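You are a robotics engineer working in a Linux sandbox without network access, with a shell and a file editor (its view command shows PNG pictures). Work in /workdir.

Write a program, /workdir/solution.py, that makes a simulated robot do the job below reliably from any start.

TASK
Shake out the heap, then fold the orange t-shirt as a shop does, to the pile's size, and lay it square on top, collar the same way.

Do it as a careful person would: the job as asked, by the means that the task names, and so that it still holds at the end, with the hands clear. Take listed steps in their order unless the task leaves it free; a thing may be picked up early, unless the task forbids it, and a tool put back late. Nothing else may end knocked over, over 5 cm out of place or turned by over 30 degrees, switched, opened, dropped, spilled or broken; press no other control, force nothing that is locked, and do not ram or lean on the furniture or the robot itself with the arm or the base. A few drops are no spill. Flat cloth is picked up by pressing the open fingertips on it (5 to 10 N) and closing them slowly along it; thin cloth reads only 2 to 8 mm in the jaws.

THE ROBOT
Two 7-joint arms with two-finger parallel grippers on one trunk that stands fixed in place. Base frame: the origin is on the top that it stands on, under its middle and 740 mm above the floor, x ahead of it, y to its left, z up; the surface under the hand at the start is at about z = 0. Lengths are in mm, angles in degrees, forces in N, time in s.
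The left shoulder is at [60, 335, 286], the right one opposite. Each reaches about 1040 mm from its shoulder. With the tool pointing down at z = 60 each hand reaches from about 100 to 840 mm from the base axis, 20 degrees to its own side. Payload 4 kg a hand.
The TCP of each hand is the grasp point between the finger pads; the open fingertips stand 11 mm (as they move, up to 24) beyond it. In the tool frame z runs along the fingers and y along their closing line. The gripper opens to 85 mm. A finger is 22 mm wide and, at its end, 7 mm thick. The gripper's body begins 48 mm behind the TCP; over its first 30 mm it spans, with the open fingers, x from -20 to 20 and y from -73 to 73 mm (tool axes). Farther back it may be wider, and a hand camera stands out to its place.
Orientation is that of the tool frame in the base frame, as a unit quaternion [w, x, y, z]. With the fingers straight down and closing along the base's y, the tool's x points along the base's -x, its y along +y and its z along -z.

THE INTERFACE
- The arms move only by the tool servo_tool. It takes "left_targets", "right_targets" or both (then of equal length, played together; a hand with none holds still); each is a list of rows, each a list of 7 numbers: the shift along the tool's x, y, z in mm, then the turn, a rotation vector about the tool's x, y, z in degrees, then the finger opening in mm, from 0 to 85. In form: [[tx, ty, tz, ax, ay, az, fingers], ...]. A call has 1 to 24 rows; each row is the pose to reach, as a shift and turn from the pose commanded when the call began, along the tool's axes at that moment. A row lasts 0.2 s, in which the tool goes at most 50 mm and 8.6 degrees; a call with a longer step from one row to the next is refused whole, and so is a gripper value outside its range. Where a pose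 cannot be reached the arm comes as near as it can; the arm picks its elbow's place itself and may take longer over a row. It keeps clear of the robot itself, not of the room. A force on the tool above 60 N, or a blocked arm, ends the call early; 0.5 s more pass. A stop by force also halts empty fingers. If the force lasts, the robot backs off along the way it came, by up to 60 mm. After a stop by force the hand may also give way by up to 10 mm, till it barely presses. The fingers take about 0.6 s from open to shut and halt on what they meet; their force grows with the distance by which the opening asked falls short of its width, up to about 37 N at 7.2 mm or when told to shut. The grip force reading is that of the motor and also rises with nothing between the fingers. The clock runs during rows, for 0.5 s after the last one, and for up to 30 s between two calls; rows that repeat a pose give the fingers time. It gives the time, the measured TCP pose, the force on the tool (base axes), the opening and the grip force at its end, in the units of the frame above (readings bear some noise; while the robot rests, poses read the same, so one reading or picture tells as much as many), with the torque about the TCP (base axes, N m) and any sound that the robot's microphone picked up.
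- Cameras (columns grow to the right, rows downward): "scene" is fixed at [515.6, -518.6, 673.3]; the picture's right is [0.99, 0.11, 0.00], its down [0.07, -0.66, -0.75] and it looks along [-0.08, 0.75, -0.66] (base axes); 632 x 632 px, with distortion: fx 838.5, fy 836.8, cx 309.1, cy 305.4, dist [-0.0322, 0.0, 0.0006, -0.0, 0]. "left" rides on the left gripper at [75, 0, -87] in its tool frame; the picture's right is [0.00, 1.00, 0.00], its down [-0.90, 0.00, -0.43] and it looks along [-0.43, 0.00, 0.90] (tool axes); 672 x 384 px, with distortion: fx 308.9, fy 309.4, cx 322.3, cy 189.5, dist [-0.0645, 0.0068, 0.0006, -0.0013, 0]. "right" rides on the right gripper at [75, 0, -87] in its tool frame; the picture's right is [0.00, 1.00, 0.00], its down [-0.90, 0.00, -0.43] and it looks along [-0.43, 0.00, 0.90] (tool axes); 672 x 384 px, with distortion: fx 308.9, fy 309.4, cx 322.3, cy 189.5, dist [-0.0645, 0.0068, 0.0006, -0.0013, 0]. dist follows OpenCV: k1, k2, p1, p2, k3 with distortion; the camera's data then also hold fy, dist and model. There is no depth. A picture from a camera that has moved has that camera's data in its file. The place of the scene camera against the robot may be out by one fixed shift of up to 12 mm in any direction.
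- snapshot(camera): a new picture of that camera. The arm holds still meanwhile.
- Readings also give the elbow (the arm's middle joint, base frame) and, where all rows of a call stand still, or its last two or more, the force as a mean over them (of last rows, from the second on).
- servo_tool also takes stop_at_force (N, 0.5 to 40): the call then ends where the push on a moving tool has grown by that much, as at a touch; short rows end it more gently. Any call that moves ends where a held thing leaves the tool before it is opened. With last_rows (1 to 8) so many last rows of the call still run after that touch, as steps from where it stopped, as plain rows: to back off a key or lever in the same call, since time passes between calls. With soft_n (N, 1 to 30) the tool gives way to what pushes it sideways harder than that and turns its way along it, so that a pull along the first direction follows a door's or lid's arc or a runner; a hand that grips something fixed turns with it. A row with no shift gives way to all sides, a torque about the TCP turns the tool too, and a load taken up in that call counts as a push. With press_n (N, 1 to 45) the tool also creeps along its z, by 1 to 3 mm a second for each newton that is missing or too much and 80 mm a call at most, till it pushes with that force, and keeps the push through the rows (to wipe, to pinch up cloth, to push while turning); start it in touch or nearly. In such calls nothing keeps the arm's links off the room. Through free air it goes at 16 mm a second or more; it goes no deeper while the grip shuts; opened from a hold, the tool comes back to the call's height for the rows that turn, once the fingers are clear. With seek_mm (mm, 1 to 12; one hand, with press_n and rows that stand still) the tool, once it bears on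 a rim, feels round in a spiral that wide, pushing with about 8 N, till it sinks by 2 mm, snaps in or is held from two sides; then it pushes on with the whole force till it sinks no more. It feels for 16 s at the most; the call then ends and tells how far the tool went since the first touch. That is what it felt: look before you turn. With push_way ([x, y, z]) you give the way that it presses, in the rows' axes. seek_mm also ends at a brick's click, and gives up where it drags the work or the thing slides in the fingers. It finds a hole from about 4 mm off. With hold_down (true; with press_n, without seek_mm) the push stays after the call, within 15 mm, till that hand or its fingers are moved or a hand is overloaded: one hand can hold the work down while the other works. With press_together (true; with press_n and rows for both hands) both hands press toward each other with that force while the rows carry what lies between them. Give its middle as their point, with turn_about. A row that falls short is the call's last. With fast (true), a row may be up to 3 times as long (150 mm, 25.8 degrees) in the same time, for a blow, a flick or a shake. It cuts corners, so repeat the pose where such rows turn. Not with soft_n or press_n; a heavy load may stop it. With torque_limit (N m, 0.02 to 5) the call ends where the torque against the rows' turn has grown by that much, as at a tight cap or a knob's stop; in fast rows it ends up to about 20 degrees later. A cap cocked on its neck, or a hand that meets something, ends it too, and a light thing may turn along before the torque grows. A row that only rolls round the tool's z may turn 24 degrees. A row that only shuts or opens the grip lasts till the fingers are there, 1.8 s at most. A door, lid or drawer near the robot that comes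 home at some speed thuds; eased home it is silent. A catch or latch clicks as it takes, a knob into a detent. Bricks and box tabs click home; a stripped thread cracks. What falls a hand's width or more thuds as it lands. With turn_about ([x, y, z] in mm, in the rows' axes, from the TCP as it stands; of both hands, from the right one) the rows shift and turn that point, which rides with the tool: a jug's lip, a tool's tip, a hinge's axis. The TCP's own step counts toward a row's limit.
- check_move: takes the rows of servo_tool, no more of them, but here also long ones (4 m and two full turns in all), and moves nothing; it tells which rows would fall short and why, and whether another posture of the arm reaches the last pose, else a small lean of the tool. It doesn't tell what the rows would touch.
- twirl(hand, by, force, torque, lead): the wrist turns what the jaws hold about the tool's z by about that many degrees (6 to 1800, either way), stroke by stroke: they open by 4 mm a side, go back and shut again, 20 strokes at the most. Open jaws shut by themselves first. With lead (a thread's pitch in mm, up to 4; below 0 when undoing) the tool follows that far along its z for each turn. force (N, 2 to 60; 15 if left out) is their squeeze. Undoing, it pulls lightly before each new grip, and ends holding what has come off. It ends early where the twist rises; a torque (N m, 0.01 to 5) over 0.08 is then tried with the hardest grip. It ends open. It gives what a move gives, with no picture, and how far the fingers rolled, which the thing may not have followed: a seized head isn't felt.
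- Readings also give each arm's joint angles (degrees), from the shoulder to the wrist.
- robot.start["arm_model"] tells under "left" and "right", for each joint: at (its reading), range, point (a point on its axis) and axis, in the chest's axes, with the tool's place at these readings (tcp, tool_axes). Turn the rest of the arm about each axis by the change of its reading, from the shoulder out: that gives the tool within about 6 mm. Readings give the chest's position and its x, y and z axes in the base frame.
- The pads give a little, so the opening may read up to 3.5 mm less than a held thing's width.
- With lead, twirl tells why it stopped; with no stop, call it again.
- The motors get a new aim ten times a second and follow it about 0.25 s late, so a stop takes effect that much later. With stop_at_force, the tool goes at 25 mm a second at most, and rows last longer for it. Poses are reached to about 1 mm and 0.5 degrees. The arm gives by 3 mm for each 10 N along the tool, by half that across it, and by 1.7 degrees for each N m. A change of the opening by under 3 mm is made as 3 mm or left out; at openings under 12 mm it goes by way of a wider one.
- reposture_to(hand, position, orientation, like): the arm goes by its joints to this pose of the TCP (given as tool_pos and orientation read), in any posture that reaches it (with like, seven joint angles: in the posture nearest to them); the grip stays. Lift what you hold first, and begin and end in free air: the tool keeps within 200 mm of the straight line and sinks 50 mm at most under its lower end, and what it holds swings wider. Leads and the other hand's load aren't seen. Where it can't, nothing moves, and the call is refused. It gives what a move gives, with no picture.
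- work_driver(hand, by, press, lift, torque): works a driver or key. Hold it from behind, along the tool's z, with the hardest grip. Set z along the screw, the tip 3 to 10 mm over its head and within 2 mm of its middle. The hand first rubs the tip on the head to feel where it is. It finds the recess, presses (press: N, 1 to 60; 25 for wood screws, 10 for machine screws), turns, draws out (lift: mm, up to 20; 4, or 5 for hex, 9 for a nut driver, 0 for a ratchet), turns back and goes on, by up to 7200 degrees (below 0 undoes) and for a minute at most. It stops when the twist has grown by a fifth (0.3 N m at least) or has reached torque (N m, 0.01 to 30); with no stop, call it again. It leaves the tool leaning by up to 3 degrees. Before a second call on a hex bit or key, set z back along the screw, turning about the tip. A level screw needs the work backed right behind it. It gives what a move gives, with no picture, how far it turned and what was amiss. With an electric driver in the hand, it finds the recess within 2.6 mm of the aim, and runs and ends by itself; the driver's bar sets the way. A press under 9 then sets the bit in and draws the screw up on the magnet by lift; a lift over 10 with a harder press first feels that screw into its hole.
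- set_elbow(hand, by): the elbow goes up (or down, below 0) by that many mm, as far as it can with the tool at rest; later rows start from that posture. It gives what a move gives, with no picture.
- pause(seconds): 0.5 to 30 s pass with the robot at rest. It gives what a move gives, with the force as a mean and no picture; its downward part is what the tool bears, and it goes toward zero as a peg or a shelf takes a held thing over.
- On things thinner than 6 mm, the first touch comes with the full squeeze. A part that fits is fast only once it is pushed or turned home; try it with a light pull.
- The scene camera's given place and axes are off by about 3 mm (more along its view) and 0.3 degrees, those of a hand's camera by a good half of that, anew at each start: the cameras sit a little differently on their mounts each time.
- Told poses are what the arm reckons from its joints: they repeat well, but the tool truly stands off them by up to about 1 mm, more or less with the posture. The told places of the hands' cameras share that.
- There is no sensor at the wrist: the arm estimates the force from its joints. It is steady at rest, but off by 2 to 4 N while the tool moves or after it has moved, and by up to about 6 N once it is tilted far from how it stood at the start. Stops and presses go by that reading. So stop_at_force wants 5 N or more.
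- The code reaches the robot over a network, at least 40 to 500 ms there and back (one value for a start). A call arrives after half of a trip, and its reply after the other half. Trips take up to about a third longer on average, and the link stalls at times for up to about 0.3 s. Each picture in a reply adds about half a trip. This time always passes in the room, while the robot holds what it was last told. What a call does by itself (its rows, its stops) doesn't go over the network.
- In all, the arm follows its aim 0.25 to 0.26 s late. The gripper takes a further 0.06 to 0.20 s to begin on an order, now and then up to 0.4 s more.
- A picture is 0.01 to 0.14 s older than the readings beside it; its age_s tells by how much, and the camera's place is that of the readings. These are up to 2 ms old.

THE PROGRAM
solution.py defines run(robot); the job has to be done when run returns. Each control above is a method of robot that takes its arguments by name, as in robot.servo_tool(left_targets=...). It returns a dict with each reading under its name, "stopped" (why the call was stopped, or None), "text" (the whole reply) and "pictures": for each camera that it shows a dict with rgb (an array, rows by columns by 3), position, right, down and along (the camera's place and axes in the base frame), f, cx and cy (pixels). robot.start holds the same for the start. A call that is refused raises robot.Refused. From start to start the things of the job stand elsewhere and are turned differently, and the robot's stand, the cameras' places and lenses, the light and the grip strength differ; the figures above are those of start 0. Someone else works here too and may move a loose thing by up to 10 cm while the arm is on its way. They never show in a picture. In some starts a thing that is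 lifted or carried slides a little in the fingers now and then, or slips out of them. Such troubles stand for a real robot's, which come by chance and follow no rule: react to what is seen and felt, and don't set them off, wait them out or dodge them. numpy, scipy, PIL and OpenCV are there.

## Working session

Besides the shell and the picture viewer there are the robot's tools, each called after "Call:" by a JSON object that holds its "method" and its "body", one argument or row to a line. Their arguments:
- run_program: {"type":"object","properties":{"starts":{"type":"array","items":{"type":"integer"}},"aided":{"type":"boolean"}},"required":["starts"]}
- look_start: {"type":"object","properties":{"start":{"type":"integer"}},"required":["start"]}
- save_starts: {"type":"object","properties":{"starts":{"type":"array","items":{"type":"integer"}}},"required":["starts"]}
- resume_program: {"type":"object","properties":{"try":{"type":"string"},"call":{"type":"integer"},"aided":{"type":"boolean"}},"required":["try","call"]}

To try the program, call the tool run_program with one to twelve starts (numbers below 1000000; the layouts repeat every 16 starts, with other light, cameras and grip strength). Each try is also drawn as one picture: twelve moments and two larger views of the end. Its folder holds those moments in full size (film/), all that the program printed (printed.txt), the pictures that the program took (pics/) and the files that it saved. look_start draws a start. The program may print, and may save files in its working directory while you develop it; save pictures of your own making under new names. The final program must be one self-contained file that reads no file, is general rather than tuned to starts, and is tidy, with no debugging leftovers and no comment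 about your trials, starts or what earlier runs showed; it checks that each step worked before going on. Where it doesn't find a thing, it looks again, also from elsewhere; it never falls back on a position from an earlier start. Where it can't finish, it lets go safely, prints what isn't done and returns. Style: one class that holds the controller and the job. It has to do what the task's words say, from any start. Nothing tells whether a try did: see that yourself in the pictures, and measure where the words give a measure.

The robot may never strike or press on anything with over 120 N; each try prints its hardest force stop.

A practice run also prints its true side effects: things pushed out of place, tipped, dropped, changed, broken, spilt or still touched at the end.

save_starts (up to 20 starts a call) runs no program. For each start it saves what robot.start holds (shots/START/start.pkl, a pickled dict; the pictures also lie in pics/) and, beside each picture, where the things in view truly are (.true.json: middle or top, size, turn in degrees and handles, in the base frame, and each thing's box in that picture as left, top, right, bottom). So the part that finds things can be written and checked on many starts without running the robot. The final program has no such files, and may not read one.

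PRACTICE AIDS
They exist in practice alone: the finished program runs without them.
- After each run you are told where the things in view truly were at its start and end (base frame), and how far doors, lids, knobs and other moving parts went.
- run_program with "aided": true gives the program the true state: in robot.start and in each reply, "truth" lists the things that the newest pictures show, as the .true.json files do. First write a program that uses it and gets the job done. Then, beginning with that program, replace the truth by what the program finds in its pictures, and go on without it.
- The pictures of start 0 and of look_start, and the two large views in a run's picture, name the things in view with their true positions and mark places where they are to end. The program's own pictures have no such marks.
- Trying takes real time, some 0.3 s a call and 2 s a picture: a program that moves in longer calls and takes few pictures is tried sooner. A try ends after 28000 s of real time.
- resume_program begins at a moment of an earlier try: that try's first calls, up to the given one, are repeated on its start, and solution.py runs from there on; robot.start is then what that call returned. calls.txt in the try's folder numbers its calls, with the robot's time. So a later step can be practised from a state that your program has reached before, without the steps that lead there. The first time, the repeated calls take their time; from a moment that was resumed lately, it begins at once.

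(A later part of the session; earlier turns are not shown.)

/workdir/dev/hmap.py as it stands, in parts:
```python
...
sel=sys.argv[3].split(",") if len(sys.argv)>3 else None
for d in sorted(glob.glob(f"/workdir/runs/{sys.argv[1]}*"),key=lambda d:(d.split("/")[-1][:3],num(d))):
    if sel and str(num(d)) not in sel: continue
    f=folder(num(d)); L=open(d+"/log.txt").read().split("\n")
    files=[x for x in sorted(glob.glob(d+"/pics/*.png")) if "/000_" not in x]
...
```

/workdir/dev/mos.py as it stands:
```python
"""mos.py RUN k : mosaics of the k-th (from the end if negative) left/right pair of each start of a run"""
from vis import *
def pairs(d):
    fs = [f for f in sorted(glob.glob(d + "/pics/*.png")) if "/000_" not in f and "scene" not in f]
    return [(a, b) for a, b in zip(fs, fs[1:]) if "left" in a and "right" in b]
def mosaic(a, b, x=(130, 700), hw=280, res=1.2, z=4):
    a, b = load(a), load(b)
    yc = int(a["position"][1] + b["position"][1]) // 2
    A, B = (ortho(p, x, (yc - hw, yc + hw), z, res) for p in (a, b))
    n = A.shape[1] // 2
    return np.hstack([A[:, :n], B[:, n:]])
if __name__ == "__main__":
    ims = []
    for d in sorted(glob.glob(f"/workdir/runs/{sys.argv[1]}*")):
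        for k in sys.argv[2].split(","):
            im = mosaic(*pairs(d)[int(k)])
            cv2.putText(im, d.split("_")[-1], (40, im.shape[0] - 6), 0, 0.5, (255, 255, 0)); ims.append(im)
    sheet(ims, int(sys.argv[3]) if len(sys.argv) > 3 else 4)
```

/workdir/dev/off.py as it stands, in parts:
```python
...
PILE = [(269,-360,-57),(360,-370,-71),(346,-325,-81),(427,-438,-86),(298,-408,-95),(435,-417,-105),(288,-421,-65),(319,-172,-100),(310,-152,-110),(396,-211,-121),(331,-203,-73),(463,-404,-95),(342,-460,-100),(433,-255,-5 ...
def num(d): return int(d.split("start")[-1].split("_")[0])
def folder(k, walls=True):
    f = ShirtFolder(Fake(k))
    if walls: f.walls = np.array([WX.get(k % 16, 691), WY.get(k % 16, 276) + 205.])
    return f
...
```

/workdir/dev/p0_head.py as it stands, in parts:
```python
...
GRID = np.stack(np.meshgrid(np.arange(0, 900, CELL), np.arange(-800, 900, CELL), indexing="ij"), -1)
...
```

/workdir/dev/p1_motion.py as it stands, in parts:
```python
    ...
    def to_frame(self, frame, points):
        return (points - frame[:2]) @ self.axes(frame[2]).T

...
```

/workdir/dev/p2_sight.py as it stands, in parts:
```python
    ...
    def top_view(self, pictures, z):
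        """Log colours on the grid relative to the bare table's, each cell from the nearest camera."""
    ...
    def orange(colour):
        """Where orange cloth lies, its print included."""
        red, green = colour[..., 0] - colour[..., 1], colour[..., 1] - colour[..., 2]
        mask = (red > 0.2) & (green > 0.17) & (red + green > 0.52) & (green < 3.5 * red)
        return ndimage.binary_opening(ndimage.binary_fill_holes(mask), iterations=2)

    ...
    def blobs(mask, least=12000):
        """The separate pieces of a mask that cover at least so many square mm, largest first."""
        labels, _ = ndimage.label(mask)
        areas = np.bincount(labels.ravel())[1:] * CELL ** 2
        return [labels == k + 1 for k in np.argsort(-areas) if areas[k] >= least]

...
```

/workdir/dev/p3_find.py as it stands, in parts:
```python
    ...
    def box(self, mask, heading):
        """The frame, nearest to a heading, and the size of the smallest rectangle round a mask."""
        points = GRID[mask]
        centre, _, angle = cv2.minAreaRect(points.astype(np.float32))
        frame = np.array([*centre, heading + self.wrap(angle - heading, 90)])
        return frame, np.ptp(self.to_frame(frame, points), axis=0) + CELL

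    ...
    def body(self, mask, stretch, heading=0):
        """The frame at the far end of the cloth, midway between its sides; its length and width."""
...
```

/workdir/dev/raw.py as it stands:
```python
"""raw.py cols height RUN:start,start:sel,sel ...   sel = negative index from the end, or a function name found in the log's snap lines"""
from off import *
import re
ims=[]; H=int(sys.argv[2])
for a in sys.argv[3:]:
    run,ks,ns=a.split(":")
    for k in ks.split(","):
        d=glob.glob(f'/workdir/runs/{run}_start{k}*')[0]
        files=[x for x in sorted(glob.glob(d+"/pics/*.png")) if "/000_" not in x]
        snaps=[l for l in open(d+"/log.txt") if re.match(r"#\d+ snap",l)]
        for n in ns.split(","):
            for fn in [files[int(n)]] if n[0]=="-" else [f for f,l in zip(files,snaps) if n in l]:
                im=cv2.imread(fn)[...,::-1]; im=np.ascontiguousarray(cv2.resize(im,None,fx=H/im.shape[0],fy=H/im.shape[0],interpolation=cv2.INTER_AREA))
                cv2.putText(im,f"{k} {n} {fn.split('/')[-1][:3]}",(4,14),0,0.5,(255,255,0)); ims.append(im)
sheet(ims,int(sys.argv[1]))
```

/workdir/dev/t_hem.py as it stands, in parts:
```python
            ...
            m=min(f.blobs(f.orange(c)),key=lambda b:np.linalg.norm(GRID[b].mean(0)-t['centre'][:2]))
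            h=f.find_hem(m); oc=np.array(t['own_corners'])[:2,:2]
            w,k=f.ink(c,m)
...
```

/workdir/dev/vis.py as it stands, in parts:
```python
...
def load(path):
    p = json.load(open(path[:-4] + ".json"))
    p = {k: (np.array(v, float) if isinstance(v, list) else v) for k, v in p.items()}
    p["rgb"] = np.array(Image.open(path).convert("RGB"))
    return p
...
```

View /tmp/v.png

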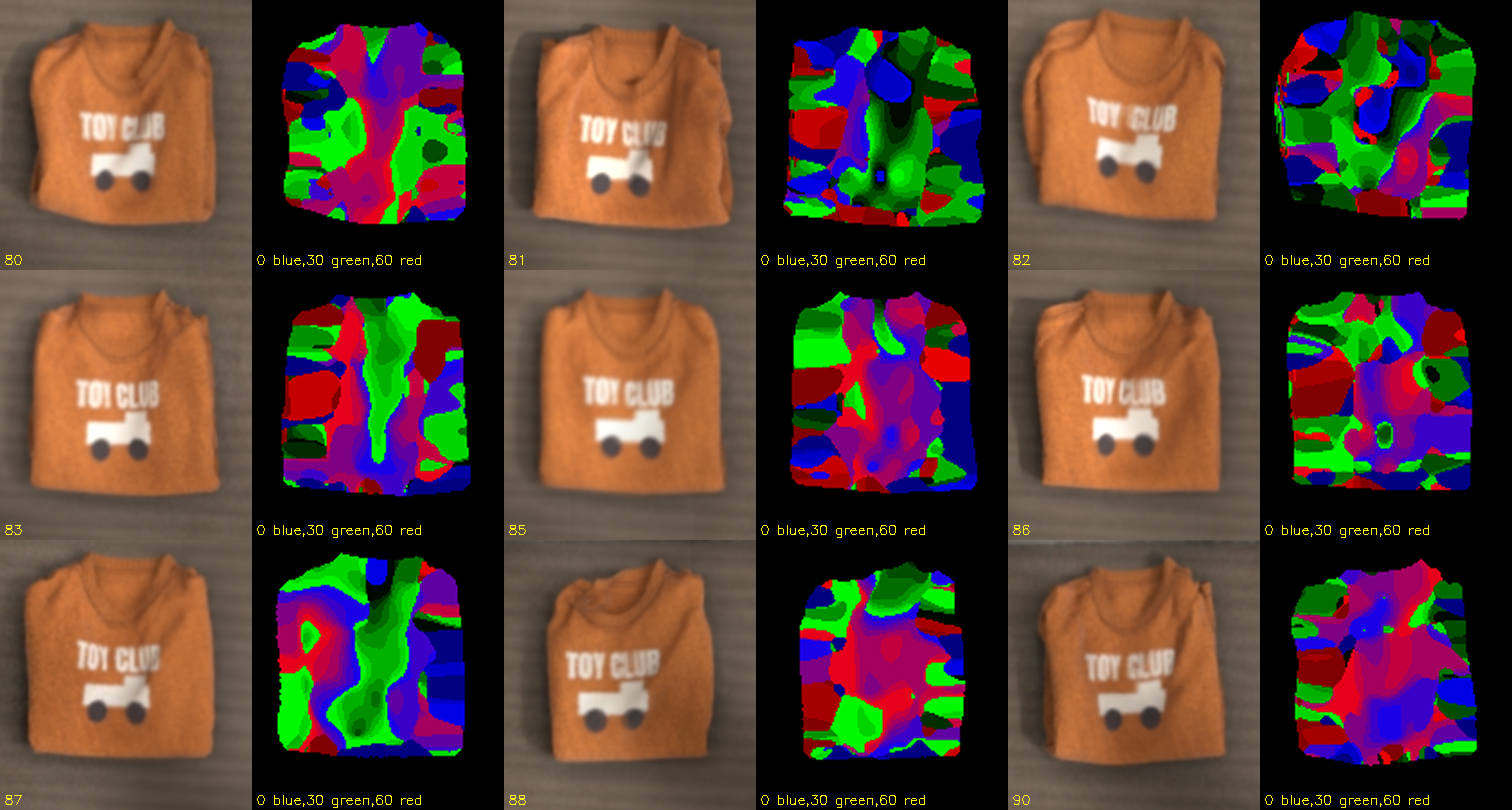

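```bash
cd /workdir/dev && cat > own.py <<'E'
"""own.py RUN: the shirt's own corners in the packet's and the pile's frames"""
from off import *
import re,ast
for d in sorted(glob.glob(f"/workdir/runs/{sys.argv[1]}*"),key=lambda d:(d.split("/")[-1][:3],num(d))):
    f=folder(num(d)); T=None; out=""
    p=PILE[num(d)%16]; P=np.array([p[0],p[1],p[2]+90.])
    for l in open(d+"/log.txt"):
        if l.startswith("   truth"): T=ast.literal_eval(l[9:])
        if T and l.split(" ")[0] in ("strip","packet","final"):
            F=P if l[0]=="f" else np.array([float(x) for x in l.split("[")[1].split("]")[0].split()])
            if l[0]=="s": S=F
            c=f.to_frame(F,np.array(T['own_corners'])[:,:2]); n=f.to_frame(F,np.array(T['neck'][:2])); z=42*(l[0]=="f")
            out+=f"\n    {l[0]} neck {n[0]:.0f},{n[1]:.0f} own "+" ".join(f"({a[0]:.0f},{a[1]:.0f},{o[2]-z})" for a,o in zip(c,T['own_corners']))+(f" hem at {f.to_frame(F,S[:2]).round()}" if l[0]=="p" else "")+(" "+l.split("]",1)[1].strip()[:4]+" [["+l.split("[[")[1].strip().replace(".0","") if l[0]=="s" else "")
    print(num(d),out)
E
python own.py 015
```

```text
80 
    s neck -425,-6 own (-16,37,14) (-18,-33,16) (-328,24,23) (-315,-30,7) 432. [[88, 90], [83, 87], [89, 89], [89, 91], [90, 84]]
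    p neck 116,-10 own (79,29,13) (71,-35,15) (-56,-32,13) (-6,15,10) hem at [92. -8.]
    f neck 110,-6 own (77,41,3) (64,-31,7) (-63,-42,9) (-10,9,9)
81 
    s neck -427,-2 own (-12,51,4) (-7,-45,23) (-307,24,13) (-315,-25,7) 437. [[100, 92], [101, 102], [98, 102], [100, 97], [95, 89]]
    p neck 118,-4 own (86,47,4) (85,-55,12) (-44,-45,10) (-13,39,17) hem at [95. -4.]
    f neck 106,1 own (63,66,3) (68,-50,12) (-52,-49,11) (-20,37,17)
82 
    s neck -426,-7 own (-23,32,6) (-8,-22,12) (-295,32,18) (-266,27,16) 428. [[86, 85], [88, 86], [90, 96], [94, 94], [100, 89]]
    p neck 116,-26 own (66,22,9) (71,-38,7) (-55,-43,14) (-30,87,17) hem at [ 83. -17.]
    f neck 105,-24 own (66,36,7) (60,-44,3) (-59,-43,10) (-34,94,22)
83 
    s neck -429,3 own (-17,36,26) (-13,-45,6) (-316,32,12) (-307,-30,14) 437. [[93, 90], [97, 95], [95, 98], [96, 94], [92, 88]]
    p neck 115,2 own (75,35,21) (78,-46,6) (-31,-71,16) (-23,28,8) hem at [92. -2.]
    f neck 108,5 own (75,40,13) (71,-50,5) (-34,-75,18) (-24,24,14)
85 
    s neck -425,-4 own (-9,28,12) (-12,-33,15) (-318,39,16) (-311,-33,11) 436. [[90, 86], [94, 92], [94, 96], [95, 93], [91, 89]]
    p neck 114,-5 own (82,26,10) (78,-32,14) (-28,-32,13) (-16,25,12) hem at [91. -2.]
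    f neck 103,1 own (70,40,6) (72,-27,12) (-36,-31,13) (-25,24,12)
86 
    s neck -428,4 own (-16,28,6) (-18,-35,7) (-313,44,27) (-340,-23,14) 436. [[94, 84], [91, 95], [92, 96], [92, 90], [93, 83]]
    p neck 116,-3 own (75,18,6) (70,-44,6) (13,-14,4) (13,33,15) hem at [ 89. -10.]
    f neck 106,-1 own (70,29,4) (58,-29,6) (-2,-10,5) (12,34,16)
87 
    s neck -434,-15 own (-27,34,7) (-23,-35,6) (-304,38,25) (-323,-17,13) 439. [[93, 81], [92, 95], [98, 99], [98, 96], [93, 91]]
    p neck 116,-18 own (65,27,5) (66,-43,6) (-9,-7,5) (4,55,8) hem at [89. -9.]
    f neck 105,-4 own (64,33,6) (64,-33,6) (-18,-8,4) (1,47,10)
88 
    s neck -428,8 own (-40,43,5) (-24,-29,16) (-311,39,16) (-342,-62,18) 433. [[72, 70], [78, 80], [86, 82], [82, 82], [70, 78]]
    p neck 106,3 own (53,42,5) (65,-30,15) (10,-1,11) (15,-47,16) hem at [91. -1.]
    f neck 79,4 own (-49,98,14) (-26,109,-22) (-55,-59,7) (-56,34,1)
89 
90 
    s neck -427,-4 own (-17,30,7) (-19,-59,4) (-299,44,18) (-332,-32,9) 432. [[91, 83], [92, 92], [92, 98], [91, 89], [91, 81]]
    p neck 112,-13 own (78,24,7) (69,-66,4) (-6,14,5) (1,31,15) hem at [ 92. -10.]
91 
    s neck -424,-9 own (-10,29,17) (-19,-43,14) (-306,40,20) (-322,-9,8) 430. [[88, 93], [94, 93], [102, 98], [99, 99], [96, 96]]
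    p neck 117,-17 own (76,21,11) (63,-45,6) (-44,-48,8) (5,85,20) hem at [86. -4.]
    f neck 113,-14 own (72,19,13) (56,-40,5) (-46,-56,10) (3,86,7)
94 
    s neck -429,-6 own (-15,30,7) (-14,-35,15) (-308,48,26) (-347,-25,11) 434. [[91, 87], [93, 95], [94, 98], [91, 89], [90, 84]]
    p neck 112,-15 own (74,22,6) (70,-42,9) (-9,13,5) (-23,54,24) hem at [87. -9.]
    f neck 104,-11 own (47,11,10) (59,-53,1) (-35,-3,4) (-52,96,-25)
```

```bash
cd /workdir/dev && python stage.py 015 strip 6
```

```text
(no output)
```

View /tmp/v.png

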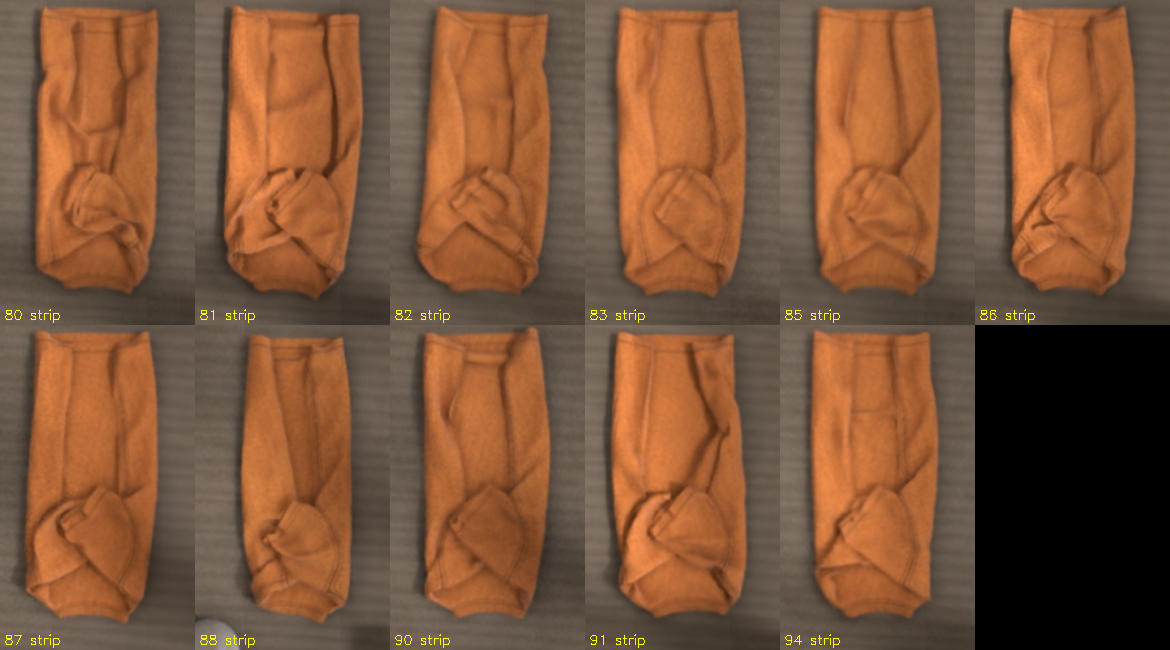

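```bash
cd /workdir/dev && cat > t_pack.py <<'E'
from off import *
import re,ast
np.set_printoptions(precision=0, suppress=True, legacy="1.25")
for d in sorted(glob.glob(f"/workdir/runs/{sys.argv[1]}*"),key=lambda d:(d.split("/")[-1][:3],num(d))):
    f=folder(num(d)); files=[x for x in sorted(glob.glob(d+"/pics/*.png")) if "/000_" not in x]; n=0
    for l in open(d+"/log.txt"):
        if re.match(r"#\d+ snap",l): n+=1
        if l.startswith("   truth"): T=ast.literal_eval(l[9:])
        if l.startswith("strip "): S=np.array([float(x) for x in l.split("[")[1].split("]")[0].split()])
        if l.startswith("packet "):
            pics=[load(x) for x in files[n-2:n]]
            c,_=f.top_view(pics,12); m=np.mean([p["position"][:2] for p in pics],axis=0)
            mask=min(f.blobs(f.orange(c)),key=lambda b:np.linalg.norm(GRID[b].mean(0)-m))
            b,size=f.box(mask,0); fr,_,w=f.body(mask,(55,185))
            out=f"{num(d)} size {size} med {w:.0f} fill {mask.sum()*4/size.prod():.2f}"
            for name,h in (("box",b[2]),("body",fr[2]),("strip",S[2])):
                P=f.to_frame(np.array([0,0,h]),GRID[mask]); mid=np.array([(P[:,0].max()+P[:,0].min())/2,P[:,1].mean()])
                nk=f.to_frame(np.array([0,0,h]),np.array(T['neck'][:2]))-mid
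                P=P-mid; st=[]
                for a in (0,1):
                    hist,e=np.histogram(P[:,a],np.arange(-150,151,4.)); k=np.where(hist>0.6*np.median(hist[hist>0]))[0]
                    st+=[e[k[0]]-P[:,a].min(),P[:,a].max()-e[k[-1]+1]]
                out+=f" | {name} h{h:.1f} w{np.ptp(P[:,1]):.0f} neck t{nk[1]:.0f} stick {np.array(st)}"
            print(out)
E
python t_pack.py 015; python raw.py 3 280 015:80,83,85,87,88,91:-2
```

```text
80 size [227. 205.] med 198 fill 0.89 | box h1.1 w203 neck t-6 stick [ 3. 11.  2.  5.] | body h1.8 w204 neck t-8 stick [ 3. 11.  1.  6.] | strip h-1.0 w206 neck t-2 stick [ 4. 16.  7.  7.]
81 size [226. 224.] med 211 fill 0.88 | box h0.0 w222 neck t-2 stick [ 6. 10.  9.  5.] | body h1.0 w222 neck t-4 stick [ 3. 11.  8.  6.] | strip h-2.5 w222 neck t3 stick [ 3. 15. 12.  1.]
82 size [230. 222.] med 216 fill 0.87 | box h-3.4 w220 neck t-13 stick [ 4. 12.  3. 13.] | body h1.1 w223 neck t-22 stick [ 7. 11.  7. 12.] | strip h-2.3 w221 neck t-15 stick [ 4. 12.  4. 13.]
83 size [228. 210.] med 201 fill 0.88 | box h1.4 w208 neck t1 stick [ 3. 15.  5.  7.] | body h0.4 w208 neck t3 stick [ 3. 15.  6.  6.] | strip h0.6 w208 neck t2 stick [ 3. 15.  6.  6.]
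85 size [226. 208.] med 196 fill 0.89 | box h0.0 w206 neck t-2 stick [ 2. 10.  6.  4.] | body h0.9 w206 neck t-4 stick [ 3. 11.  5.  5.] | strip h0.2 w206 neck t-3 stick [ 2. 10.  6.  4.]
86 size [224. 206.] med 200 fill 0.91 | box h0.0 w204 neck t2 stick [ 1. 13.  3.  5.] | body h2.7 w203 neck t-4 stick [ 3. 11.  4.  3.] | strip h0.3 w204 neck t1 stick [ 1. 13.  3.  4.]
87 size [228. 210.] med 204 fill 0.91 | box h0.0 w208 neck t-13 stick [-1. 11.  1.  3.] | body h1.9 w209 neck t-16 stick [ 5. 13.  1.  4.] | strip h-2.3 w214 neck t-8 stick [ 4. 12.  4.  6.]
88 size [223. 183.] med 178 fill 0.88 | box h2.6 w181 neck t1 stick [ 4. 16.  4.  1.] | body h1.1 w182 neck t4 stick [ 1. 17.  5.  1.] | strip h0.1 w182 neck t6 stick [ 1. 17.  5.  1.]
90 size [224. 203.] med 193 fill 0.88 | box h6.9 w201 neck t-17 stick [ 1.  9.  3. 10.] | body h4.3 w201 neck t-12 stick [ 2. 10.  5.  8.] | strip h0.2 w204 neck t-4 stick [ 8. 16.  8.  8.]
91 size [233. 229.] med 213 fill 0.86 | box h2.0 w227 neck t-11 stick [ 6. 14. 11.  3.] | body h4.6 w225 neck t-16 stick [ 7. 15.  8.  5.] | strip h2.8 w226 neck t-12 stick [ 6. 14. 10.  4.]
94 size [227. 204.] med 197 fill 0.87 | box h3.4 w202 neck t-11 stick [ 2. 14.  4.  6.] | body h4.1 w202 neck t-13 stick [ 3. 15.  4.  6.] | strip h0.5 w205 neck t-5 stick [ 6. 14.  7.  7.]
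```

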